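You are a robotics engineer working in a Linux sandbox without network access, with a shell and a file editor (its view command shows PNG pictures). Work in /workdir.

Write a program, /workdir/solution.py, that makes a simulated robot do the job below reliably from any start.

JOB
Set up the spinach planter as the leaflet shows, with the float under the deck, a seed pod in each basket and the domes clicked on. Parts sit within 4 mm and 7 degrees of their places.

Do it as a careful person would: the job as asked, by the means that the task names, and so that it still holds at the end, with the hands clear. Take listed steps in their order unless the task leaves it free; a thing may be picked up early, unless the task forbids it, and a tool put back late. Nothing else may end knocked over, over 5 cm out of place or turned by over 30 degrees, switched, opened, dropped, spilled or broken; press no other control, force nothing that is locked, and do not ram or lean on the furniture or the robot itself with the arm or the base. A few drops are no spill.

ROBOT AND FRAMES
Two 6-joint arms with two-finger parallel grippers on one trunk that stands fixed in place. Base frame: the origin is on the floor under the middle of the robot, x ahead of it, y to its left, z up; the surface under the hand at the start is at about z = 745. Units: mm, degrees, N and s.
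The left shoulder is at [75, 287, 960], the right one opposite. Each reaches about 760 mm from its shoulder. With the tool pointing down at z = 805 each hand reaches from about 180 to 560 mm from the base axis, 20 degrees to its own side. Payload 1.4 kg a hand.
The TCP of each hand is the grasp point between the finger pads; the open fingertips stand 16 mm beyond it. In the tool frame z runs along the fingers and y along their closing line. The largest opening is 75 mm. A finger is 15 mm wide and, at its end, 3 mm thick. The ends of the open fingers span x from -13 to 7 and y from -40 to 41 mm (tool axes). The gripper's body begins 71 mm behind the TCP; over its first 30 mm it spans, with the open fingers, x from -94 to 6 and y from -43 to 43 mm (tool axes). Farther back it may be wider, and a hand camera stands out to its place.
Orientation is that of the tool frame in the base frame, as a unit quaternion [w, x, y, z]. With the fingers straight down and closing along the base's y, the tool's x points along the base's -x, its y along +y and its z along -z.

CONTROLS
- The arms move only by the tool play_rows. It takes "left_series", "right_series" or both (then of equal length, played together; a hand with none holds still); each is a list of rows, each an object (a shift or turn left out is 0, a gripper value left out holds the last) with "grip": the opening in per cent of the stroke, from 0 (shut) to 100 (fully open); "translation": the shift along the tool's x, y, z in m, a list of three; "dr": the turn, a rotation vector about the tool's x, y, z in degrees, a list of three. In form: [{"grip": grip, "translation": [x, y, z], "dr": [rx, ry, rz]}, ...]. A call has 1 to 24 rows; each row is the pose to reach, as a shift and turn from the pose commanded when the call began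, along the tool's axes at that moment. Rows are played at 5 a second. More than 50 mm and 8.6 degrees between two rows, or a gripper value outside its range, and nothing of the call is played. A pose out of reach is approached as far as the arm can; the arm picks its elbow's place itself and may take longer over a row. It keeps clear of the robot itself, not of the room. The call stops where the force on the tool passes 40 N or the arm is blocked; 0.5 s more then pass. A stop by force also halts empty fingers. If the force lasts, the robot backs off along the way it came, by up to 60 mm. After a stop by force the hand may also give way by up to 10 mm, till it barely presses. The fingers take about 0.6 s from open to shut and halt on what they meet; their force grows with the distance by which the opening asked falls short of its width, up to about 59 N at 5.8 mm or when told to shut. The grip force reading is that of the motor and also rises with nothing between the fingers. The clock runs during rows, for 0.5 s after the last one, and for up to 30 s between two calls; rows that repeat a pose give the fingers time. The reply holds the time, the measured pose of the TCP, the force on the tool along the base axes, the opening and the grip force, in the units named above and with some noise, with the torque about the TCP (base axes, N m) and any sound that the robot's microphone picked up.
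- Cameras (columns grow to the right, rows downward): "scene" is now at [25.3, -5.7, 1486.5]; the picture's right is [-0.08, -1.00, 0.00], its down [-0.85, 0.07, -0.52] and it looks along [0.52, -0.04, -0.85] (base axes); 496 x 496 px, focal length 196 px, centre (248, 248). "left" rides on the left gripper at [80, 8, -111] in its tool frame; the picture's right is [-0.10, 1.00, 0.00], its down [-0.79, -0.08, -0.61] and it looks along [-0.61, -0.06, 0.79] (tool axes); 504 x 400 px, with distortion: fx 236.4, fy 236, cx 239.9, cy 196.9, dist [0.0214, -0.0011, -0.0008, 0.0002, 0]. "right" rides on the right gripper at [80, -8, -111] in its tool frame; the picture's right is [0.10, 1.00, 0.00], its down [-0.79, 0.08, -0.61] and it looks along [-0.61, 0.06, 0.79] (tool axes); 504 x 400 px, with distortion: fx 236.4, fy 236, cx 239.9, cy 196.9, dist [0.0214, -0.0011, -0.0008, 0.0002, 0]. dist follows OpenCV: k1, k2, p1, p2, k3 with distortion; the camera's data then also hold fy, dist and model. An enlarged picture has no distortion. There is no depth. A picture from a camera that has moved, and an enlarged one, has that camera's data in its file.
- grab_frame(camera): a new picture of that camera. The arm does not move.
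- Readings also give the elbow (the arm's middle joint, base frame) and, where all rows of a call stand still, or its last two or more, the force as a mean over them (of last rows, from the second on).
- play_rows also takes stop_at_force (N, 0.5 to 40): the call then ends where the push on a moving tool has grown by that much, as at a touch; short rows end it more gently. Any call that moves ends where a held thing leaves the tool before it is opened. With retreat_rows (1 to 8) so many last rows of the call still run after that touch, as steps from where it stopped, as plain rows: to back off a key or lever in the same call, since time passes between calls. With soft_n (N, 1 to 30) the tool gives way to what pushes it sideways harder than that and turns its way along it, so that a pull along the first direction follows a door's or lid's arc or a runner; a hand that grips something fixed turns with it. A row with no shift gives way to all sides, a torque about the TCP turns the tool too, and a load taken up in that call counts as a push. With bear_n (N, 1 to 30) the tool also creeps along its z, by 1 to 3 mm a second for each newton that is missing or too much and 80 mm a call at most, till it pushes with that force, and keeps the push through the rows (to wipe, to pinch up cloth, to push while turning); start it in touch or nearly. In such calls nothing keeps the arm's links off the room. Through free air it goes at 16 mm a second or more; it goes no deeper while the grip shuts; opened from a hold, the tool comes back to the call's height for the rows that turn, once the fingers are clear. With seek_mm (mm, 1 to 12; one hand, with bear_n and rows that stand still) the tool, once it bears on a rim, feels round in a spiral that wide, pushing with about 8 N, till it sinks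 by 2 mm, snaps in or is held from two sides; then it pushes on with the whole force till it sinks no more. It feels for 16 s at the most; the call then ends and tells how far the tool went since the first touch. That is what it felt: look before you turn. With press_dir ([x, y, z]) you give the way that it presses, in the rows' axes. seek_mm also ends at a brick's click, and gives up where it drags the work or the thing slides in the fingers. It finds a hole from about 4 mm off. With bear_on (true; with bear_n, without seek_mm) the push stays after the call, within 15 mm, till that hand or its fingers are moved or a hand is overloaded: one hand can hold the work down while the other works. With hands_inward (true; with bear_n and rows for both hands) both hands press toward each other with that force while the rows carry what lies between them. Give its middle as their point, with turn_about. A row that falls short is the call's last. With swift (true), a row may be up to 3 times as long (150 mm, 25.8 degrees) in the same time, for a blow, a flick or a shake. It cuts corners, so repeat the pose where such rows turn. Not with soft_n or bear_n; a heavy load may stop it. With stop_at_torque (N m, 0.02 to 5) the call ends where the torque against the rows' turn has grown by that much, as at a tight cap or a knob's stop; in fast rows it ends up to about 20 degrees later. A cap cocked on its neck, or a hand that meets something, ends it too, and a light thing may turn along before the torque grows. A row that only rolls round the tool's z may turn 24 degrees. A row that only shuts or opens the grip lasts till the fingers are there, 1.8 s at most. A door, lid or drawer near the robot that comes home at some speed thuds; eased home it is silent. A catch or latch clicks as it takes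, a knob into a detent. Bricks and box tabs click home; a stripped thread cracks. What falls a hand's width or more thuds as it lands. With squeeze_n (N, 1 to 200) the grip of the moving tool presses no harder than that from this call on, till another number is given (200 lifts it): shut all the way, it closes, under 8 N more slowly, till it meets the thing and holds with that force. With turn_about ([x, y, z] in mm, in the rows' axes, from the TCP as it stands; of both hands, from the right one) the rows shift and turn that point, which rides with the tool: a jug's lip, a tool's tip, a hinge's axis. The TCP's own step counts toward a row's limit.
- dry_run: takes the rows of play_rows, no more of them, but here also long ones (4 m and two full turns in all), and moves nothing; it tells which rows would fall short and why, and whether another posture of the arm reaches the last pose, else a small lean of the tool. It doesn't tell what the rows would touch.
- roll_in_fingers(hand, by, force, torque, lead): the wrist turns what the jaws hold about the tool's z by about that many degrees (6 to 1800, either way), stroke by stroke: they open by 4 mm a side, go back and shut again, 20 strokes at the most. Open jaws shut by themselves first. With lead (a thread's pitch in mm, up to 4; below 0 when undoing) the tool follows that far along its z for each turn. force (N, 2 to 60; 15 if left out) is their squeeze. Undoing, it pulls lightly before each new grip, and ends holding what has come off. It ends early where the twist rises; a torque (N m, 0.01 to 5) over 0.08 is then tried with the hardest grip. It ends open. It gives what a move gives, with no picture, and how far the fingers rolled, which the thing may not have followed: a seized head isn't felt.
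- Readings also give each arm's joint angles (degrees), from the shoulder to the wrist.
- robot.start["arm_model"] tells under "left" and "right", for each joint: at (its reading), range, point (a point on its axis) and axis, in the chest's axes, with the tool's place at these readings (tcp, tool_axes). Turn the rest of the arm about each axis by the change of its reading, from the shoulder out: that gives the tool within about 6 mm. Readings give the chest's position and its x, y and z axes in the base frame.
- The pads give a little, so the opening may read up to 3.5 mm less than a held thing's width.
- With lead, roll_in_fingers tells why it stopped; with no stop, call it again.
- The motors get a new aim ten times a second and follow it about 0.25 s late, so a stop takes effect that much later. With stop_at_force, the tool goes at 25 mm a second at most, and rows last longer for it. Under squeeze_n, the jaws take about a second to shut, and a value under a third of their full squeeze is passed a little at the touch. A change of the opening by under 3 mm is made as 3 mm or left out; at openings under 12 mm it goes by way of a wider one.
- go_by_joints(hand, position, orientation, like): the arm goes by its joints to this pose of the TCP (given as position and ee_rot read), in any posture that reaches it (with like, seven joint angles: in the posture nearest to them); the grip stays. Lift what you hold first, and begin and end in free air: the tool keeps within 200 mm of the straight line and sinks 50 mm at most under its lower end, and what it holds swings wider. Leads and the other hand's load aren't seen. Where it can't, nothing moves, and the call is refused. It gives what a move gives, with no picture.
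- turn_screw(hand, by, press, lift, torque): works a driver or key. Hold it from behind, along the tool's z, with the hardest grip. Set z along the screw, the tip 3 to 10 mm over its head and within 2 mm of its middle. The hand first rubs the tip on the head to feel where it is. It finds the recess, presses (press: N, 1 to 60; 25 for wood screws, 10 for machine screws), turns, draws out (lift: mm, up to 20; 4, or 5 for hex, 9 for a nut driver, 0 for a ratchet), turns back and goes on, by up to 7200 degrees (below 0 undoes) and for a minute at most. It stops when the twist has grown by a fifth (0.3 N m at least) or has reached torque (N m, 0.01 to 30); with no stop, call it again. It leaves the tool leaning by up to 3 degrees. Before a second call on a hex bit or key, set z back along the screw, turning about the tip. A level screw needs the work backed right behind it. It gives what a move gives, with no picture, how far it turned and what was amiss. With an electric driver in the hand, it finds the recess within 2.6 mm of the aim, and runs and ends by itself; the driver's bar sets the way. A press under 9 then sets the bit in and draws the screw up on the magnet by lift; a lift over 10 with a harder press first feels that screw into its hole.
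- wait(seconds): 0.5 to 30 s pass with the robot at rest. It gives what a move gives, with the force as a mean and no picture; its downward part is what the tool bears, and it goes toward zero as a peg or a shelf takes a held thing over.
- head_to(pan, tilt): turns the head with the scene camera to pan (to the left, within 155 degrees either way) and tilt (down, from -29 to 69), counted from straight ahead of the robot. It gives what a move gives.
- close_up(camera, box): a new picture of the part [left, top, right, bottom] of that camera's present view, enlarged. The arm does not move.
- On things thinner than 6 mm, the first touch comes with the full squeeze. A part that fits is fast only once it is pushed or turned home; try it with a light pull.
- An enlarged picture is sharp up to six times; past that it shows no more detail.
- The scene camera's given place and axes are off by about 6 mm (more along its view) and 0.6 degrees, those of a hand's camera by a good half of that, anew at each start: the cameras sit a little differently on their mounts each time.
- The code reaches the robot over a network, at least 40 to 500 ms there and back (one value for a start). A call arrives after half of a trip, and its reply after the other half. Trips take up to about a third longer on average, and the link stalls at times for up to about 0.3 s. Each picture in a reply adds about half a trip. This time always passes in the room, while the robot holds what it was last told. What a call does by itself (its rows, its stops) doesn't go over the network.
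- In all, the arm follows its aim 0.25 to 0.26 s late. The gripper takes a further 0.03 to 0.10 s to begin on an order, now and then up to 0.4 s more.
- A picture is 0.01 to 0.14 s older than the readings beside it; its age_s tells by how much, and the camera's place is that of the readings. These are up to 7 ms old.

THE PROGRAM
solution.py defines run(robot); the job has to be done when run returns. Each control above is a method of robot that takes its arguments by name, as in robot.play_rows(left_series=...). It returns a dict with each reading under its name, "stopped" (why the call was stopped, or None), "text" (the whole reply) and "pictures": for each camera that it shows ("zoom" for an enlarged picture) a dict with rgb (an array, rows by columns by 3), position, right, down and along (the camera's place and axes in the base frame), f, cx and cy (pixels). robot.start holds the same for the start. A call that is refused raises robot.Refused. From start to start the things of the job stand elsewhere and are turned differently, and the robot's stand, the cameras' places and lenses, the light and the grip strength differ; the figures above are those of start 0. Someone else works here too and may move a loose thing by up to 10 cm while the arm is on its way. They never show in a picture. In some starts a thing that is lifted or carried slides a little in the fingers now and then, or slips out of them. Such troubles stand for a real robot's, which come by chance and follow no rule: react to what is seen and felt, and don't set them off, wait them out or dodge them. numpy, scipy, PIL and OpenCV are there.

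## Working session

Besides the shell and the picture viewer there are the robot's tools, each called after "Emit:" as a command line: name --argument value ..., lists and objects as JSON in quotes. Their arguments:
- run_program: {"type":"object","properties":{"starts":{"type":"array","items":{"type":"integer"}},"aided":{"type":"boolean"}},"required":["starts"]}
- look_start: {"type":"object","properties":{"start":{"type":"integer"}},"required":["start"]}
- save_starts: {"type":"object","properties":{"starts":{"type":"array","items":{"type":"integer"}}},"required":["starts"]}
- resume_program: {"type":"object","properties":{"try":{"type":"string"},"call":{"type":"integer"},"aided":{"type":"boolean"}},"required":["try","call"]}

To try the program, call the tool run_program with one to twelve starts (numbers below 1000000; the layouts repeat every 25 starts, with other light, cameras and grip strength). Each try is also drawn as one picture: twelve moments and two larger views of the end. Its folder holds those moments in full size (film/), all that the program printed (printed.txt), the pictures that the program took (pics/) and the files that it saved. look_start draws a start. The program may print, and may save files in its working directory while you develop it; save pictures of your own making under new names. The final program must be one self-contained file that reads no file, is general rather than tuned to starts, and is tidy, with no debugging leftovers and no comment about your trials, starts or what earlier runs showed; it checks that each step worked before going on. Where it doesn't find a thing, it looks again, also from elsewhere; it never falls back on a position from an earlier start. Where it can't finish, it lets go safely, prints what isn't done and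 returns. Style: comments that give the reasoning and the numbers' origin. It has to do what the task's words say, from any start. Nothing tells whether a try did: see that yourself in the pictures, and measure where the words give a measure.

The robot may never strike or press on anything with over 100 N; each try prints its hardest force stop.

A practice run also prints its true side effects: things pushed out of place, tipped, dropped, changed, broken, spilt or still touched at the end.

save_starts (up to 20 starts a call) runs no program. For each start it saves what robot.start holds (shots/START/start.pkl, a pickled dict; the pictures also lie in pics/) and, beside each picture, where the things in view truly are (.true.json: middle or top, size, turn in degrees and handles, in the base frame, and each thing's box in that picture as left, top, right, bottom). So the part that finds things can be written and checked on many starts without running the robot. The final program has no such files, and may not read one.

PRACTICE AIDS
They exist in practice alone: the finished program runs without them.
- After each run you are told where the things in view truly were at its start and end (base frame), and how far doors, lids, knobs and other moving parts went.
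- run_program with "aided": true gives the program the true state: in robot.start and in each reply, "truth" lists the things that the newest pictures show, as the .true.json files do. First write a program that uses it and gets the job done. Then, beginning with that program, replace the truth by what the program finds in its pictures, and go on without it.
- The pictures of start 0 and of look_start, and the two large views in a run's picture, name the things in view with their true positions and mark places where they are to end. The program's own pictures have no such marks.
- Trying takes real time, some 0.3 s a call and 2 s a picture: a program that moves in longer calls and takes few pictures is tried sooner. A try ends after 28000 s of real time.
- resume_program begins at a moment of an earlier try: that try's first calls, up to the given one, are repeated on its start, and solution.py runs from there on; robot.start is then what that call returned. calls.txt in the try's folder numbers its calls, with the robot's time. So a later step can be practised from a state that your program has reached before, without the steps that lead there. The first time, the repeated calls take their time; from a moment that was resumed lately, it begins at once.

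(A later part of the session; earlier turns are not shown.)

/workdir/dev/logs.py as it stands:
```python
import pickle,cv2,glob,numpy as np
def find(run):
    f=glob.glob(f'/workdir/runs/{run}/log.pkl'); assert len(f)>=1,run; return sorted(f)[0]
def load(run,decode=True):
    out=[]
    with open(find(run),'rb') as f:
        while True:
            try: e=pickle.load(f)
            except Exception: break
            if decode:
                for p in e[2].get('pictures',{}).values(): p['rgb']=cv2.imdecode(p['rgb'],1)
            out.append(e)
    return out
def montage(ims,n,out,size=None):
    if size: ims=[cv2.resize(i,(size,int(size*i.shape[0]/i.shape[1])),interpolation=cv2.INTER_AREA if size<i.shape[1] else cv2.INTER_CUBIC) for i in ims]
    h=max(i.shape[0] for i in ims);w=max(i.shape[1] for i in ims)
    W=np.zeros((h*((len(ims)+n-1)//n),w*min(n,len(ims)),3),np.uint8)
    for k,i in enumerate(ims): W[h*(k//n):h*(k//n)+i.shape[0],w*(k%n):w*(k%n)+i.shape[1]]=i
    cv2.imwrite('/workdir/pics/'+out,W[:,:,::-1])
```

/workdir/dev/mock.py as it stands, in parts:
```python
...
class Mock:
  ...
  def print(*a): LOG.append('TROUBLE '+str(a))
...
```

```bash
cd /workdir && cat src/50_scene.py
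```

```text
# ---------------------------------------------------------------------------
# Finding things in pictures
# ---------------------------------------------------------------------------
WORK_LOW, WORK_HIGH = vec(130, -760), vec(800, 760)  # the part of the bench that the hands can reach


def corners(low, high):
    return box(*zip(low, high)).points


def level(T, z):
    return pose((T[0, 3], T[1, 3], z), turn(Z * heading(T[:3, 0])))


def disc(diameter):
    return cv2.getStructuringElement(cv2.MORPH_ELLIPSE, (2 * int(diameter / 2) + 1,) * 2)


def top_view(view, T, low, high, mm):
    """The picture as if seen square on to the x-y plane of T; rows run along x, columns along y."""
    x, y = np.meshgrid(np.arange(low[0], high[0], mm), np.arange(low[1], high[1], mm), indexing="ij")
    return view.colours(view.project(apply(T, np.stack([x, y, 0 * x], -1))))


def find_long_part(view, shape, height, feet, yaws):
    """The best fit of a long, level part anywhere on the bench, by the edges of its face at `height`.

    feet lists the levels on which it may stand. The search compares the directions of edges, as
    their strength changes with the light.
    """
    mm, found = 2.0, []
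    rows = shape.outline(vec(0, 0, 2000))
    rows = rows[abs(rows[:, 2] - height) < 6]
    shown = copy(view)
    shown.smooth = np.pad(1 - np.float32(view.silhouette(view.blockers))[1:-1, 1:-1], 1)[..., None].repeat(3, -1)
    for foot in feet:
        image, known = (top_view(v, pose((foot + height) * Z), WORK_LOW, WORK_HIGH, mm) for v in (view, shown))
        layers = []
        for tone in np.unique(rows[:, 9:12], axis=0):
            slope = np.dstack(np.gradient(cv2.GaussianBlur(logs(image) @ tone, (0, 0), 1.2)))
            layers.append((rows[(rows[:, 9:12] == tone).all(1)],
                           np.float32(known[..., :1] * slope / np.hypot(np.linalg.norm(slope, axis=-1, keepdims=True), 0.05))))
        for yaw in yaws:
            R, score = turn(Z * yaw), 0
            half = (abs(rows[:, :3] @ R.T).max(0)[:2] / mm).astype(int) + 2
            for some, layer in layers:
                mask = np.zeros((*2 * half + 1, 2), np.float32)
                np.add.at(mask, tuple((np.round(some[:, :3] @ R[:2].T / mm).astype(int) + half).T), -some[:, 6:9] @ R[:2].T)
                score = score + cv2.matchTemplate(layer, mask, cv2.TM_CCORR)
            best = np.unravel_index(score.argmax(), score.shape)
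            found.append((score.max(), pose(np.r_[WORK_LOW + (best + half) * mm, foot], R)))
    found.sort(key=lambda f: -f[0])
    note("long", [(round(s / len(rows), 2), T[:2, 3].round(), round(heading(T[:3, 0]))) for s, T in found[:4]])  # dev
    fits = [Fit(view, shape, T, spread((20, 20, 8), (tilt, tilt, 4)), reaches=(8, 6, 4, 2.5, 2))
            for _, T in found[:4] for tilt in (0.6, 8)]
    return max(fits, key=lambda f: f.count * (1 + f.weakest))


def find_holder(view, spots, holes):
    """The best fit of the holder, with posts in these holes, within 100 mm along x and 50 along y of some poses."""
    kit, found = Group([(HOLDER, np.eye(4))] + [(POST, T) for T in holes]), []
    shifts = np.array([(x, y, 0) for x in range(-102, 103, 3) for y in range(-51, 52, 3)], float)
    for T in spots:
        score = scan(view, kit, T, shifts)
        found.append(Fit(view, kit, shifted(T, shifts[score.argmax()]), spread((5, 5, 1), (0.3, 0.3, 3))))
    return max(found, key=lambda f: f.count)


class Board:
    """The board under the tank, whose edges show as thin dark lines, and the bench round it.

    It is sought square to a guessed pose; `plainness` tells how well its side edges show so.
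    """

    def __init__(self, views, guess):
        low, high, across, along = vec(-290, -520), vec(160, 520), 0, 0
        for view in views:
            grey = logs(top_view(view, guess, low, high, 1.0)).mean(-1)
            dark = cv2.GaussianBlur(grey, (0, 0), 3.0) - grey
            across = np.maximum(across, np.median(dark[150:430], 0))
            along = np.maximum(along, np.percentile(np.diff(grey[:, 160:880], axis=0), 25, axis=1))
        width = int(2 * BOARD_HALF[1])
        both = across[:-width] + across[width:]
        # The front edge is the last step up from the shaded front face before the tank's own.
        x, y = low + BOARD_HALF + (100 + along[100:150].argmax(), both.argmax())
        self.pose, self.plainness = guess @ pose((x, y, 0)), both.max()
        self.solids = [box((0, 2000), (-2000, 2000), (0, BENCH_Z)),
                       box(*zip(-BOARD_HALF, BOARD_HALF), (-20, 0)).at(self.pose)]

    def inside(self, points):
        """How far points lie within the board's outline."""
        return (BOARD_HALF - abs(apply(inv(self.pose), points)[..., :2])).min(-1)

    def rests(self, shape, R, view, pixel):
        """The poses of a part with axes R and its middle at a pixel: on the board, on the bench, or
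        tipped over the edge between. The edge is known to about 4 mm. Each comes with its tilt's doubt."""
        high, low = (standing(shape, R, view, pixel, z) for z in (BOARD_Z, BENCH_Z))
        skin = apply(low, shape.skin)
        foot, middle = skin[skin[:, 2] < BENCH_Z + 4], apply(standing(shape, R, view, pixel, BENCH_Z + 5), shape.middle)
        poses = [(high, 1.0)] * bool(self.inside(apply(high, shape.middle)) > -4)
        poses += [(low, 1.0)] * bool(self.inside(skin[skin[:, 2] < BOARD_Z]).max() < 4)
        local = apply(inv(self.pose), middle)[:2]
        k = (BOARD_HALF - abs(local)).argmin()
        outward = self.pose[:3, k] * np.sign(local[k])
        span = np.ptp(foot @ outward)
        if span > 30 and -span / 2 - 4 < self.inside(middle) < 4:
            tip = turn(np.cross(Z, outward) * np.degrees(np.arcsin((BOARD_Z - BENCH_Z) / (0.88 * span))))
            poses.append((standing(shape, tip @ R, view, pixel, BENCH_Z), 4.0))
        return poses or [(low, 3.0)]


def standing(shape, R, view, pixel, ground):
    """The pose of a round part with axes R that touches the ground and has its middle at a pixel."""
    height = -((shape.skin - shape.middle) @ R[2]).min()
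    return pose(view.on_plane(pixel, ground + height) - R @ shape.middle, R)


def find_rim(view, T):
    """A dome looks much the same either way up, but for its bright rim when that faces the eye.

    Returns T moved to where such a ring shows, and how plainly it does (-1 to 1; 0 if it faces away).
    """
    if angle(view.eye - T[:3, 3], -T[:3, 2]) > 68:
        return T, 0.0
    shifts = np.array(list(product(np.arange(-8, 8.1, 0.7), np.arange(-8, 8.1, 0.7), [0])))
    inside, on, outside = (logs(view.colours(view.project(apply(T, circle((0, 0, 0), r, ANY)[:, :3]) + shifts[:, None]))) @ RIM
                           for r in (18.8, 21.2, 23.6))
    ridge = np.tanh((on - np.maximum(inside, outside)) / 0.05).mean(1)
    return shifted(T, shifts[ridge.argmax()] * (ridge.max() > 0.2)), float(ridge.max())


# How each round part can come to rest: the angles of its axis from the vertical.
POSTURES = {BASKET: (0, 180, 75), POD: (0, 180, 84), DOME: (0, 180, 90), FLOAT: (0, 99), POST: (0, 90)}


class Search:
    """The loose round parts that a view shows on the wood.

    Each pixel's colour, compared with the wood round it, speaks for or against each kind of part.
    Silhouettes in every posture are matched to that; the best are then fitted to the edges.
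    """

    def __init__(self, view, board, known):
        self.view, self.board = view, board
        pixels = np.stack(np.meshgrid(np.arange(view.size[0]), np.arange(view.size[1])), -1)
        self.ground = view.on_plane(pixels, BOARD_Z)
        down = view.ray(pixels)[..., 2] < -0.2
        self.mm = view.scale(view.on_plane(view.size * (0.5, 0.4), BOARD_Z + 20))  # pixels per mm
        covered = cv2.dilate(view.silhouette(known + view.fingers), disc(5 * self.mm)) > 0
        rgb = logs(view.smooth)
        features = np.stack([rgb[..., 1], rgb[..., 0] - rgb[..., 1], rgb[..., 1] - rgb[..., 2]], -1)
        wood = down & ~covered & (features[..., 1] > 0.18) & (features[..., 2] > 0.08)
        usual = np.median(features[wood], 0) if wood.any() else vec(4.7, 0.35, 0.4)
        off = features - usual
        wood &= (abs(off[..., 1]) < 0.17) & ((off[..., 0] > -0.2) | (off[..., 2] > -0.1))
        weight = wood.astype(np.float32) + 1e-3
        blur = (int(70 * self.mm) | 1,) * 2
        local = cv2.blur(np.float32(off * wood[..., None]), blur) / cv2.blur(weight, blur)[..., None]
        bright, red, yellow = np.moveaxis(off - local, -1, 0)
        # Against the wood, in log units: pods and baskets are 0.3 to 0.9 darker and 0.25 less yellow
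        # (shadows keep their yellow), domes and white are 0.25 less red, the float's rod 0.7 more.
        dark = np.minimum((-yellow - 0.09) / 0.08, (-bright - 0.12) / 0.15)
        pale = np.minimum((-red - 0.13) / 0.06, (bright + 0.35) / 0.15)
        rod, white = (red - 0.25) / 0.12, np.minimum(pale, bright / 0.1 + 0.5)
        # The evidence for each of a shape's solids; blobs in the last one start the search.
        self.evidence = {BASKET: [dark, dark], POD: [np.minimum(dark, (red + 0.26) / 0.05)], DOME: [pale], POST: [pale],
                         FLOAT: [np.maximum(white, -0.4), rod]}
        self.evidence = {shape: np.float32(np.clip(e, -1, 1)) for shape, e in self.evidence.items()}
        self.other = ~wood & ~covered & down
        # The bench ends 60 mm before the board, and the floor beyond it is dark too.
        self.open = np.ones_like(covered)
        self.close(covered | ~down | (self.ground[..., 0] < board.pose[0, 3] - BOARD_HALF[0] - 50))

    def close(self, pixels):
        """Leave out pixels that are hidden or explained; they count a little against any part."""
        self.open &= ~pixels
        for layers in self.evidence.values():
            layers[:, pixels] = -0.2

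    def all(self, shapes):
        """Every part in view as (shape, pose, quality), the plainest first."""
        found = []
        for kinds, size in (((FLOAT,), 3), ((BASKET, POD), 15), ((DOME,), 24), ((POST,), 8)):
            if set(kinds) & set(shapes):
                seeds = cv2.blur(self.evidence[kinds[0]][-1], (int(size * self.mm) | 1,) * 2)
                seeds *= ((self.ground[..., :2] > WORK_LOW) & (self.ground[..., :2] < WORK_HIGH)).all(-1)
                for _ in range(14):
                    _, top, _, seed = cv2.minMaxLoc(seeds * self.open)
                    if top < 0.45:
                        break
                    best = self.explain(kinds, vec(*seed))
                    cv2.circle(seeds, seed, int(20 * self.mm), 0, -1)
                    if best and best[2] > 0.5:
                        found.append(best)
                        self.close(cv2.dilate(self.view.silhouette(placed(*best[:2])), disc(3 * self.mm)) > 0)
        return found

    def explain(self, shapes, seed):
        """The shape, pose and quality that best account for the blob at this pixel."""
        matches = []
        for shape in shapes:
            for tilt in POSTURES[shape]:
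                yaws = range(0, 360, 12 if shape.height < 90 else 6) if tilt % 180 else (0,)
                tried = [self.match(shape, turn(Z * yaw) @ turn(Y * tilt), seed) for yaw in yaws]
                tried.sort(key=lambda m: -m[0])
                matches += tried[:1] + [m for m in tried if m[2][:, 2] @ tried[0][2][:, 2] < 0][:1]
        most = max(m[0] for m in matches)
        fits = [self.refine(shape, *rest) for gain, shape, R, pixel in matches if gain > max(0.55 * most, 0)
                for rest in self.board.rests(shape, R, self.view, pixel)]
        return max(fits, key=lambda f: f[2], default=None)

    def match(self, shape, R, seed):
        """How much evidence a silhouette can cover near the seed, and the pixel of its middle then."""
        T = standing(shape, R, self.view, seed, (BOARD_Z + BENCH_Z) / 2)
        pixels = self.view.project(apply(T, shape.skin[::5]))
        corner = np.floor(pixels.min(0)) - 3
        size = np.minimum(np.ceil(pixels.max(0)) + 4 - corner, 400)
        masks = np.float32(self.masks(shape, T, size, corner))
        reach = int(min(0.75 * shape.height * self.view.scale(apply(T, shape.middle)), 150))
        gain = sum(cv2.matchTemplate(self.cut(evidence, corner - reach, size + 2 * reach), mask, cv2.TM_CCORR)
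                   for evidence, mask in zip(self.evidence[shape], masks))
        # The silhouette has to cover the seed.
        covers = self.cut(masks.sum(0)[::-1, ::-1], corner + size - 1 - seed - reach, gain.shape[::-1], 0.0)
        _, top, _, at = cv2.minMaxLoc(np.where(covers > 0, gain, -1e9))
        return top, shape, R, seed + at - reach

    def masks(self, shape, T, *window):
        """The pixels of each of a shape's solids; the nearer one counts where they overlap."""
        masks = [self.view.silhouette([solid], *window) for solid in placed(shape, T)]
        front = masks[-1 if (self.view.eye - T[:3, 3]) @ T[:3, 2] > 0 else 0]
        return [mask > 0 if mask is front else mask > front for mask in masks]

    def cut(self, image, corner, size, outside=-0.2):
        """A window of an image; what lies outside the picture counts a little against."""
        move = np.float32([[1, 0, -corner[0]], [0, 1, -corner[1]]])
        return cv2.warpAffine(image, move, tuple(int(v) for v in size), flags=cv2.INTER_NEAREST, borderValue=outside)

    def refine(self, shape, T, tilt):
        """Fit the edges, with the part resting on the ground; the quality is 1 for a perfect match."""
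        view = self.view
        T, ridge = find_rim(view, T) if shape is DOME else (T, 0)
        pivot, tilt = pose(apply(T, shape.middle), turn(Z * heading(T[:3, 2]))), tilt + 5 * (ridge > 0.2)
        fit = Fit(view, shape, T, spread_about(pivot, T, (8, 8, 1 + tilt / 3), (tilt, tilt, 12)), reaches=(6, 4, 3, 2))
        T = fit.pose
        masks = self.masks(shape, T)
        mask = np.uint8(sum(masks))
        rim = (cv2.dilate(mask, disc(8 * self.mm)) > cv2.dilate(mask, disc(2 * self.mm))) & self.open
        inside = (mask > 0) & self.open
        if inside.sum() < 0.5 * mask.sum() or not rim.any() or not view.within(view.project(apply(T, shape.middle)), 12 * self.mm + 4):
            return shape, T, 0.0
        layers = self.evidence[shape]
        agreement = (sum(e[m & inside].sum() for e, m in zip(layers, masks)) / inside.sum() + 1) / 2
        agreement -= (layers[:, rim].max(0) > 0).mean()
        # Most parts stand upright. A float that stands looks much like one that lies and points away.
        usual = (0.1 if shape is FLOAT else 0.04) * (T[2, 2] > 0.9) - 0.04 * (shape is DOME and abs(T[2, 2]) < 0.5)
        return shape, T, float(fit.support + agreement) / 2 + usual + 0.3 * ridge - 0.005 * min(fit.surprise, 20)

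    def clutter(self):
        """Solids for what is wider than any part, such as the leaflet; they are left out of the search."""
        other = cv2.morphologyEx(np.uint8(self.other & self.open), cv2.MORPH_CLOSE, disc(7 * self.mm))
        wide = cv2.dilate(cv2.erode(other, disc(78 * self.mm)), disc(110 * self.mm)) & other
        count, labels = cv2.connectedComponents(wide)
        solids = []
        for patch in (labels == i for i in range(1, count)):
            points = np.minimum(self.ground[patch][:, :2], WORK_HIGH + 400)
            outline = cv2.approxPolyDP(cv2.convexHull(np.float32(points)), 4, True)[:, 0]
            if patch.sum() > (60 * self.mm) ** 2 and len(outline) > 2 and np.median(self.evidence[BASKET][0][patch]) < 0:
                # A patch that stretches far away from the camera is something upright.
                top = 350 if np.ptp(points[:, 0]) > 260 else 40
                solids.append(Solid([(x, y, BENCH_Z + z) for x, y in outline for z in (0, top)]))
                self.close(patch)
        return solids


class Head:
    """The scene camera. It stays put, and the tank fixes its true pose."""

    def __init__(self, robot):
        self.robot, self.correction = robot, np.eye(4)
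        robot.head_to(pan=0, tilt=58)
        robot.wait(seconds=0.5)
        self.whole = View(robot.grab_frame(camera="scene")["pictures"]["scene"])

    def look(self, points, margin=4):
        view = take(self.robot, "scene", self.whole, points, margin)
        view.pose = self.correction @ view.given
        return view

    def anchor(self, seen, truth):
        self.correction = truth @ inv(seen) @ self.correction
        self.whole.pose = self.correction @ self.whole.given
```

```bash
cd /workdir && cat /tmp/held2.py; echo ------; cat /tmp/ring2.py; echo -----; cat /tmp/ring7.py; echo ----; cat dev/kept.py dev/mock.py dev/ev.sh dev/seg.sh build.sh resume.sh
```

```text
exec(open('/workdir/dev/kept.py').read())
import pickle,sys
rows=pickle.load(open('/tmp/held.pkl','rb'))
def prep(k,mask=True):
    v=View.__new__(View); v.__dict__.update(k['v']); v.smooth=cv2.GaussianBlur(v.rgb.astype(np.float32),(0,0),0.6)
    v.blockers=[Solid(*b) for b in k['blk']]; v.fingers=[Solid(*b) for b in k['fingers']]
    if not mask and k['hand']: v.fingers=v.fingers[:3]
    return dict(k,v=v,shape=SHAPES[k['shape']])
def both(k):
    view,shape,tool=k['v'],k['shape'],k['tool']; error=0.3 if k['hand'] else 0.7
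    expected, axes, pad = tool @ k['held'], np.kron(np.eye(2), tool[:3, :3]), tool @ pose(PAD)
    still = axes @ k['doubt'] @ axes.T + np.linalg.inv(spread(error, error / 5))
    depth = depth_doubt(view, expected[:3, 3])
    fit = Fit(view, shape, expected, np.linalg.inv(still + depth), reaches=(5, 3, 2, 2))
    starts, reach = [expected], 1
    if fit.weakest < 0.5:
        coarse, reach = view.coarse(pad[:3, 3], 1.0), 2
        swung = [pad @ pose(R=turn(Y * degrees)) @ inv(pad) @ expected for degrees in range(-40, 41, 4)]
        tried = sorted((slide(coarse, shape, T, 14 * coarse.scale(pad[:3, 3])) for T in swung), key=lambda s: -s[1])
        starts += [T for T, _ in tried[:3]]
    slid = still + reach ** 2 * np.linalg.inv(spread_about(pad, expected, (5, 1, 5), (3, 8, 3)))
    other = max((Fit(view, shape, expected, np.linalg.inv(slid + depth), T, (14, 10, 6, 4, 2.5, 2)[2 * (T is not expected):])
                 for T in starts), key=lambda f: f.support + f.weakest - f.surprise / 100)
    return fit,other
def err(k,f):
    e,t=true_centre(k,f.pose); return norm(e),abs(angle(f.pose[:3,2],Z)-(t if t is not None else np.nan))
def show(k,f): return '%.2f %.2f n%3d s%3.0f e%4.1f t%2.0f'%(f.support,f.weakest,f.count,f.surprise,*err(k,f))
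if __name__=='__main__':
  for i,r in enumerate(rows):
    if not r['hand'] or r['shape'] in('deck','light bar'): continue
    k=prep(r); f,o=both(k); slid=o.support+o.weakest>f.support+f.weakest+0.3 or f.surprise>25
    e=err(k,f)
    if slid or 4.5<e[0]<40 or e[1]>4 or f.count<20:
        k2=prep(r,False); f2,o2=both(k2)
        print(i,r['run'][2]+'.'+r['run'][9:],r['n'],r['shape'][:3],'S' if slid else ' ',show(k,f),'|',show(k,o),'||',show(k2,f2),'|',show(k2,o2))
------
exec(open('/tmp/held2.py').read().split("if __name__")[0])
idx=[i for i,r in enumerate(rows) if r['hand'] and r['shape']=='dome' and i not in (131,132)]
KS=[prep(rows[i],False) for i in idx]
class Ring(Shape):
    def __init__(s,r0,r1,z,tone,grain,top=False): s.grain,s.top=grain,top; s.inner,s.outer=circle((0,0,z),r0,tone,-1,n=32),circle((0,0,0),r1,tone,1,n=32)
    def outline(s,eye):
        near=s.outer[facing(s.outer,eye)|(eye[2]<0)]
        sil=DOME.outline(eye) if s.top else near[:0]
        return np.vstack([s.inner,near,sil[sil[:,2]>15]])
def ev(name,sh):
    out=[]
    for k in KS:
        v=k['v']; T=k['tool']@k['held']; eye=apply(inv(T),v.eye)
        if eye[2]<0: continue
        prior=np.linalg.inv(np.linalg.inv(spread_about(k['tool']@pose(PAD),T,(5,1,5),(3,8,3)))+depth_doubt(v,T[:3,3]))
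        f=Fit(v,sh,T,prior,reaches=(8,5,3,2,2)); d=f.pose[:3,3]-T[:3,3]; ray=unit(T[:3,3]-v.eye); R=k['tool'][:3,:3]
        up=np.cross(ray,R[:,1]); g=gap(T,f.pose)
        out.append((d@ray,d@up,d@R[:,1],g[3:]@R[:,1],f.support,f.weakest,f.count))
    o=np.array(out); med=np.median(o,0); q=np.percentile(abs(o-med),85,axis=0)
    print(name,'ray %.1f/%.1f up %.1f/%.1f side %.1f/%.1f tilt %.1f/%.1f'%tuple(np.c_[med,q][:4].ravel()),'sup %.2f/%.2f weak %.2f/%.2f'%(med[4],np.percentile(o[:,4],10),med[5],np.percentile(o[:,5],10)),len(o))
ev('now',DOME)
for r0,r1,z,g,top in [(19.6,22.5,0,.7,0),(19,22.5,0,.7,0),(19,22,0,.7,0),(19,22,0,.4,0),(19,22,0,1.0,0),(19,22,0,1.4,0),(19,22,0,1.4,1),(19,22,0,1.0,1),(19,22,1,.7,0)]:
    ev(str((r0,r1,z,g,top)),Ring(r0,r1,z,RIM,g,top))
ev('blue',Ring(19,22,0,vec(-1,1.5,1.5),.7))
ev('blue2',Ring(19,22,0,vec(0,1.5,1.5),.7))
-----
exec(open('/workdir/dev/kept.py').read())
import pickle,os
class Rim(Shape):
    def __init__(s,r0,r1,grain,full=0,tone=vec(-1,2.5,2.5)): s.grain,s.full=grain,full; s.inner,s.outer=circle((0,0,0),r0,tone,-1,n=36),circle((0,0,0),r1,tone,1,n=36)
    def outline(s,eye): return np.vstack([s.inner,s.outer[(facing(s.outer,eye)|(eye[2]<0)|(s.full>0))&(s.full>=0)]])
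KS=sum((kept(run,['again','close'],['dome']) for run in ['022_start%d'%s for s in (1,2,3,4,9,11)]),[])
if __name__=='__main__':
  sh=Rim(20.4,22.4,.5); out=[]
  for k in KS:
    v,T=k['v'],k['T']; e0,t=true_centre(k,T)
    if not norm(e0)<12: continue
    f=Fit(v,sh,T,spread(5,8),reaches=(12,8,5,3,2,2)); ray=unit(T[:3,3]-v.eye); e,_=true_centre(k,f.pose)
    up=unit(np.cross(ray,np.cross(Z,ray))); g=gap(T,f.pose)
    out.append((t,angle(T[:3,2],Z),angle(f.pose[:3,2],Z),g[3:]@unit(np.cross(Z,ray)),e0@ray,e@ray,e0@up,e@up,f.support,f.weakest,v.scale(T[:3,3])))
  o=np.array(out); np.set_printoptions(precision=1,suppress=True,linewidth=200)
  up=o[:,0]<3; print(up.sum(),'upright med',np.median(o[up],0),'\n sd',np.percentile(abs(o[up]-np.median(o[up],0)),85,axis=0)); print(o[~up])
----
exec(open('/workdir/dev/base.py').read())
SHAPES={s.name:s for s in (TANK,DECK,BAR,HOLDER,BASKET,POD,DOME,FLOAT,POST)}
NAMES={'net basket':'basket','spinach seed pod':'pod','grow dome':'dome','water float':'float','lamp post':'post','planter deck':'deck','grow light bar':'light bar'}
def kept(run,tags=None,shapes=None):
    L=load(run,False); K=[]
    with open(find(run).replace('log.pkl','keep.pkl'),'rb') as f:
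        while True:
            try: k=pickle.load(f)
            except Exception: break
            if (tags and k['tag'] not in tags) or (shapes and k['shape'] not in shapes): continue
            n=k['n']
            while not L[n][2].get('pictures'): n-=1
            p=dict(list(L[n][2]['pictures'].values())[0]); p['rgb']=cv2.imdecode(p['rgb'],1)
            v=k['v']=View(p); v.pose=k['pose']; v.blockers=[Solid(*b) for b in k['blockers']]; k['shape']=SHAPES[k['shape']]; k['truth']=L[n][2].get('truth'); k['run']=run
            if k['tool'] is not None: v.fingers=[s.at(k['tool']) for s in hand_solids(k['opening'])]
            K.append(k)
    return K
def true_centre(k,T=None):
    sh=k['shape']; T=k['T'] if T is None else T
    c=apply(T,(0,0,{TANK:35,DECK:8,BAR:19}.get(sh) or sh.height/2)); ts=[t for t in k['truth'] or [] if NAMES.get(t['name'])==sh.name]
    if not ts: return c*np.nan,np.nan
    t=min(ts,key=lambda t:norm(apply(k['M'],t['centre'])-c)); return c-apply(k['M'],t['centre']),t['tilt']
def tile(k,T=None,size=300,mm=110,mark=True):
    v=k['v']; T=k['T'] if T is None else T; c=apply(T,k['shape'].middle); s=size/(mm*v.scale(c))
    im=draw(v,[(k['shape'],T)] if mark else [],s); at=(v.project(c)+.5)*s
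    im=cv2.getRectSubPix(im,(size,size),tuple(float(round(x)) for x in np.clip(at,0,v.size*s))); cv2.putText(im,'%s %d'%(k['tag'],k['n']),(2,12),0,0.45,(255,255,0)); return im
exec(open('/workdir/dev/base.py').read())
import json,time
np.set_printoptions(precision=1,suppress=True,linewidth=200)
VERB=False; LOG=[]
def note(*a):
    if VERB or a[0] in('plan','meet','route','touch','place'): LOG.append(' '.join(str(x) for x in a).replace('array',''))
def keep(*a): pass
def dev_trace(e):
    import traceback
    if not isinstance(e,Trouble): traceback.print_exc()
def off_truth(*a): return ''
SH={'net basket':BASKET,'spinach seed pod':POD,'grow dome':DOME,'water float':FLOAT,'lamp post':POST,'planter deck':DECK,'grow light bar':BAR}
class Mock:
    class Refused(Exception): pass
    def __init__(s,layout):
        s.start=pickle.load(open(f'/workdir/shots/{layout}/start.pkl','rb')); s.T={h:tool_of(s.start,h) for h in HANDS}; s.w={h:75 for h in HANDS}; s.f={h:0 for h in HANDS}; s.width=0; s.calls=0; s.rows=0
    def reply(s):
        r={'stopped':None,'text':'click','heard':'snap'}; s.calls+=1
        for h in HANDS:
            x,y,z,w=Rotation.from_matrix(s.T[h][:3,:3]).as_quat()
            r.update({h+'_position':s.T[h][:3,3],h+'_ee_rot':[w,x,y,z],h+'_gripper_width':s.w[h],h+'_gripper_force':s.f[h],h+'_force':[0,0,0],h+'_joint angles':[0]*7})
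        return r
    def go_by_joints(s,**k): return s.reply()
    def play_rows(s,**k):
        for h in HANDS:
            if h+'_series' in k:
                a=s.job.arms[h]; s.rows+=len(k[h+'_series']); row=k[h+'_series'][-1]
                s.T[h]=forward(h,np.clip(a.q,a.aim-a.load-FRICTION,a.aim-a.load+FRICTION))
                if 'grip' in row: s.w[h]=s.width if 'squeeze_n' in k else row['grip']*.75; s.f[h]=50*('squeeze_n' in k)
        return s.reply()
def layout_things(layout):
    out={}
    for f in glob.glob(f'/workdir/shots/{layout}/pics/*.true.json'):
        for t in json.load(open(f))['things']: out[(t['name'],tuple(t['centre']))]=t
    return list(out.values())
def make(layout,seed=0):
    rng=np.random.default_rng(seed); R=Mock(layout); job=Job(R); R.job=job; ts=layout_things(layout); sc=job.scene=Scene.__new__(Scene)
    d=[t for t in ts if t['name']=='planter deck'][0]; sc.tank=pose((d['centre'][0]-100,d['centre'][1],757)); sc.fitted=[]
    sc.board=Board.__new__(Board); sc.board.pose=sc.tank@pose((90,0,0))
    sc.board.solids=[box((0,2000),(-2000,2000),(0,BENCH_Z)),box(*zip(-BOARD_HALF,BOARD_HALF),(-20,0)).at(sc.board.pose)]
    sc.clutter=[box((275,480),(-150,150),(-12,340)).at(sc.tank)]
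    sc.holder=Thing(HOLDER,sc.tank@pose((200,-285,0))); sc.loose=[Thing(POST,sc.holder.pose@T) for T in HOLDER.holes]
    for t in ts:
        sh=SH.get(t['name'])
        if sh in (DECK,BAR): sc.loose.append(Thing(sh,pose((t['centre'][0],t['centre'][1],t['foot_top_z'][0]))))
        elif sh not in (None,POST):
            Rm=turn(Z*(rng.uniform(0,360) if not 10<t['tilt']<30 else -90))@turn(Y*t['tilt']); T=pose(vec(*t['centre'])-Rm@(sh.height/2*Z),Rm)
            sc.loose.append(Thing(sh,T))
    for h,a in job.arms.items(): a.follow([PARK[h]])
    job.find_again=lambda arm,t:t; job.still_there=job.glance_at_held=job.take_bearings=lambda *a:None; job.oversee=lambda a:0
    def check(seat):
        if any('TROUBLE' in l for l in LOG): raise KeyError
        return any(l.startswith('place') for l in LOG) and Thing(seat.shape,seat.pose)
    sc.check=check; sc.survey=lambda:None; sc.accept=sc.fitted.append; sc.last_seen={}
    for a in job.arms.values(): a.look=lambda *k,a=a:a.whole
    return R,job
WIDTH={BASKET:43,POD:25,DOME:43,FLOAT:8,POST:13,DECK:20.3,BAR:47}
if __name__=='__main__':
  _print=print
  def print(*a): LOG.append('TROUBLE '+str(a))
  V='-v' in sys.argv
  for layout in [int(a) for a in sys.argv[1:] if a!='-v']:
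    R,job=make(layout); _print('layout',layout,job.scene.tank[:3,3]); t0=time.time()
    for seat in job.seats():
        LOG=[]; R.width=WIDTH[seat.shape]
        if not any(t.shape is seat.shape for t in job.scene.loose): job.scene.fitted.append(Thing(seat.shape,seat.pose)); continue
        try: job.fill(seat)
        except (Trouble,KeyError) as e:
            LOG.append('FAILED'); job.scene.fitted.append(Thing(seat.shape,seat.pose))
            for a in job.arms.values(): a.held=None
        if V or any('TROUBLE' in l or 'meet' in l for l in LOG): _print('  ',seat.shape.name,*[l[:170] for l in LOG[1:] if V or 'TROUBLE' in l or 'meet' in l][:5 if not V else 20],sep='\n      ' if V else ' | ')
    _print(R.calls,R.rows,round(time.time()-t0))
#!/bin/bash
# ev.sh RUN [pattern] [width]: events of a run, repeats folded
f=/workdir/runs/$1/out.txt
grep -E "${2:-PRINT|HEARD|MOVED|TAKEN|=====}" $f | grep -E '^\[' | sed -e 's/; trying again//' -e 's/ cpu [0-9]*//' -e 's/===== /#/' -e 's/  */ /g' -e 's/\[ /[/g' -e 's/PRINT //' -e 's/HEARD //' -e 's/the \([a-z ]*\) ended \(.*\) mm above and \(.*\) mm beside its place/\1 +\2\/\3/' -e 's/no place for the hands to pass the/nopass/' -e 's/ in the fingers//' -e 's/TAKEN as slid .*ERR/slid/' -e 's/snap None/snap/' -e 's/Not done.*//' | cut -c1-${3:-90} | awk '{k=$0; sub(/^\[[0-9]+\] /,"",k); if(k!=p) printf "%s | ", $0; p=k} END{print ""}' | sed -e 's/\(\[[0-9]*\] #[0-9]* [a-z]* | \)\+\(\[[0-9]*\] #\)/\2/g'
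#!/bin/bash
# seg.sh RUN FROM TO [exclude] [width]
f=/workdir/runs/$1/out.txt
awk -F'[][]' -v a=$2 -v b=$3 '$2>=a && $2<=b' $f | grep -v -E "settle|fingers|hole|trace|route${4:+|$4}" | sed -e 's/  */ /g' -e 's/\[ /[/g' -e 's/-0\. /0 /g' -e 's/\. / /g' -e 's/\.\]/]/g' -e 's/ slid .*\] \([a-z ]*@\)/ \1/' | cut -c1-${5:-150}
#!/bin/bash
# build.sh exp.py  -> dev build with an experiment's run(); build.sh dev -> full program with log; build.sh final
cd /workdir
case $1 in
 final) cat src/*.py | grep -v '# dev$' | sed 's/  # final$//' > solution.py;;
 dev) cat src/*.py dev/harness.py | grep -v '# final$' > solution.py;;
 *) cat src/*.py dev/harness.py "$@" | grep -v '# final$' > solution.py;;
esac
python3 -m py_compile solution.py && wc -l solution.py; date
#!/bin/bash
# resume.sh "RUN:K RUN:K" [extra.py] -> dev build that goes on from those checkpoints; prints the call numbers
cd /workdir
cat src/*.py dev/harness.py $2 | grep -v '# final$' > solution.py
python3 - <<P
import pickle,base64,sys
sys.path.insert(0,'dev'); from logs import load
S={}
for a in "$1".split():
    run,k=a.split(':'); b=open('runs/%s/state%02d.pkl'%(run,int(k)),'rb').read(); st=pickle.loads(b); n=st['n']
    L=load(run,False); m=n-st.get('n0',0); clock=[r['clock'] for _,_,r in L[:m+1] if 'clock' in r][-1]
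    print(run,'call',n,'clock',clock); S[clock]=base64.b64encode(b)
open('solution.py','a').write('\n_STATES = %r\n'%S)
P
python3 -m py_compile solution.py
```

```bash
cd /workdir && cp -r src /tmp/src_022 && for f in runs/02[0-2]_*/out.txt; do grep -h "grip \[" $f; done | sed -e 's/.*width //' | awk '{d=$1-$2; n[$2]++; s[$2]=s[$2] sprintf(" %.1f",d)} END{for(k in n) print k, n[k], s[k]}' | python3 -c "
import sys,numpy as np
for l in sys.stdin:
    a=l.split(); v=np.sort(np.array(a[2:],float)); print(a[0],a[1],v[:3],np.median(v),v[-5:])
"; cat dev/base.py
```

```text
9 13 [-8.  -2.1 -1.3] -1.2 [-1.2 -1.1 -1.1 -1.  -1. ]
14 5 [-1.4 -1.4 -1.4] -1.4 [-1.4 -1.4 -1.4 -1.3 -1.2]
22 22 [-1.9 -1.9 -1.9] -1.8 [-1.8 -1.7 -1.7 -1.7 -1.7]
24 1 [-0.9] -0.9 [-0.9]
26 29 [-1.5 -1.5 -1.5] -1.4 [-1.3 -1.3 -1.2 -1.1 -1.1]
30 6 [-1.3 -1.3 -1.2] -1.2 [-1.3 -1.2 -1.2 -1.1 -0.7]
44 68 [-2.8 -2.7 -2.6] -2.1 [-1.4 -1.3 -1.2  0.5  2.4]
48 1 [-0.4] -0.4 [-0.4]
49 1 [-0.5] -0.5 [-0.5]
import sys,glob; sys.path.insert(0,'/workdir/dev')
from logs import *
for _f in sorted(glob.glob('/workdir/src/*.py')): exec(compile(open(_f).read(),_f,'exec'))
np.set_printoptions(precision=2,suppress=True,linewidth=200)
def rectify(v,origin,a,b,na,nb,s,grid=10):
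    # picture of the plane origin + i*a + j*b ; s px per mm; centred
    J,I=np.mgrid[0:int(nb*s),0:int(na*s)]
    P=origin+((I/s-na/2)[...,None])*a+((J/s-nb/2)[...,None])*b
    uv=v.project(P).astype(np.float32)
    im=cv2.remap(v.rgb,uv[...,0],uv[...,1],cv2.INTER_CUBIC)
    for k in range(-int(na/2/grid),int(na/2/grid)+1):
        x=int(round((k*grid+na/2)*s)); cv2.line(im,(x,0),(x,8),(0,255,255),1)
        if k%2==0: cv2.putText(im,str(k*grid),(x-10,20),0,0.35,(0,255,255))
    for k in range(-int(nb/2/grid),int(nb/2/grid)+1):
        y=int(round((k*grid+nb/2)*s)); cv2.line(im,(0,y),(8,y),(0,255,255),1); cv2.putText(im,str(k*grid),(10,y+4),0,0.35,(0,255,255))
    return im
def draw(v,items,scale=2,crop=None,found=True):
    im=cv2.resize(v.rgb,None,fx=scale,fy=scale,interpolation=cv2.INTER_CUBIC)
    allp=[]
    for shape,T in items:
        t=Trace(v,shape,T)
        if len(t.points)==0: continue
        off,f=t.search(2)
        for p,o,k in zip(t.pixels,off,f):
            c=(0,255,255) if k and abs(o)<1 else (255,0,255)
            cv2.circle(im,tuple(np.round(((p+0.5)*scale-0.5)*8).astype(int).tolist()),8,c,-1,cv2.LINE_AA,3)
        allp.append(t.pixels)
    if crop and allp:
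        c=(np.vstack(allp).min(0)+np.vstack(allp).max(0))/2*scale
        im=cv2.getRectSubPix(im,(crop,crop),(float(round(c[0])),float(round(c[1]))))
    return im
```

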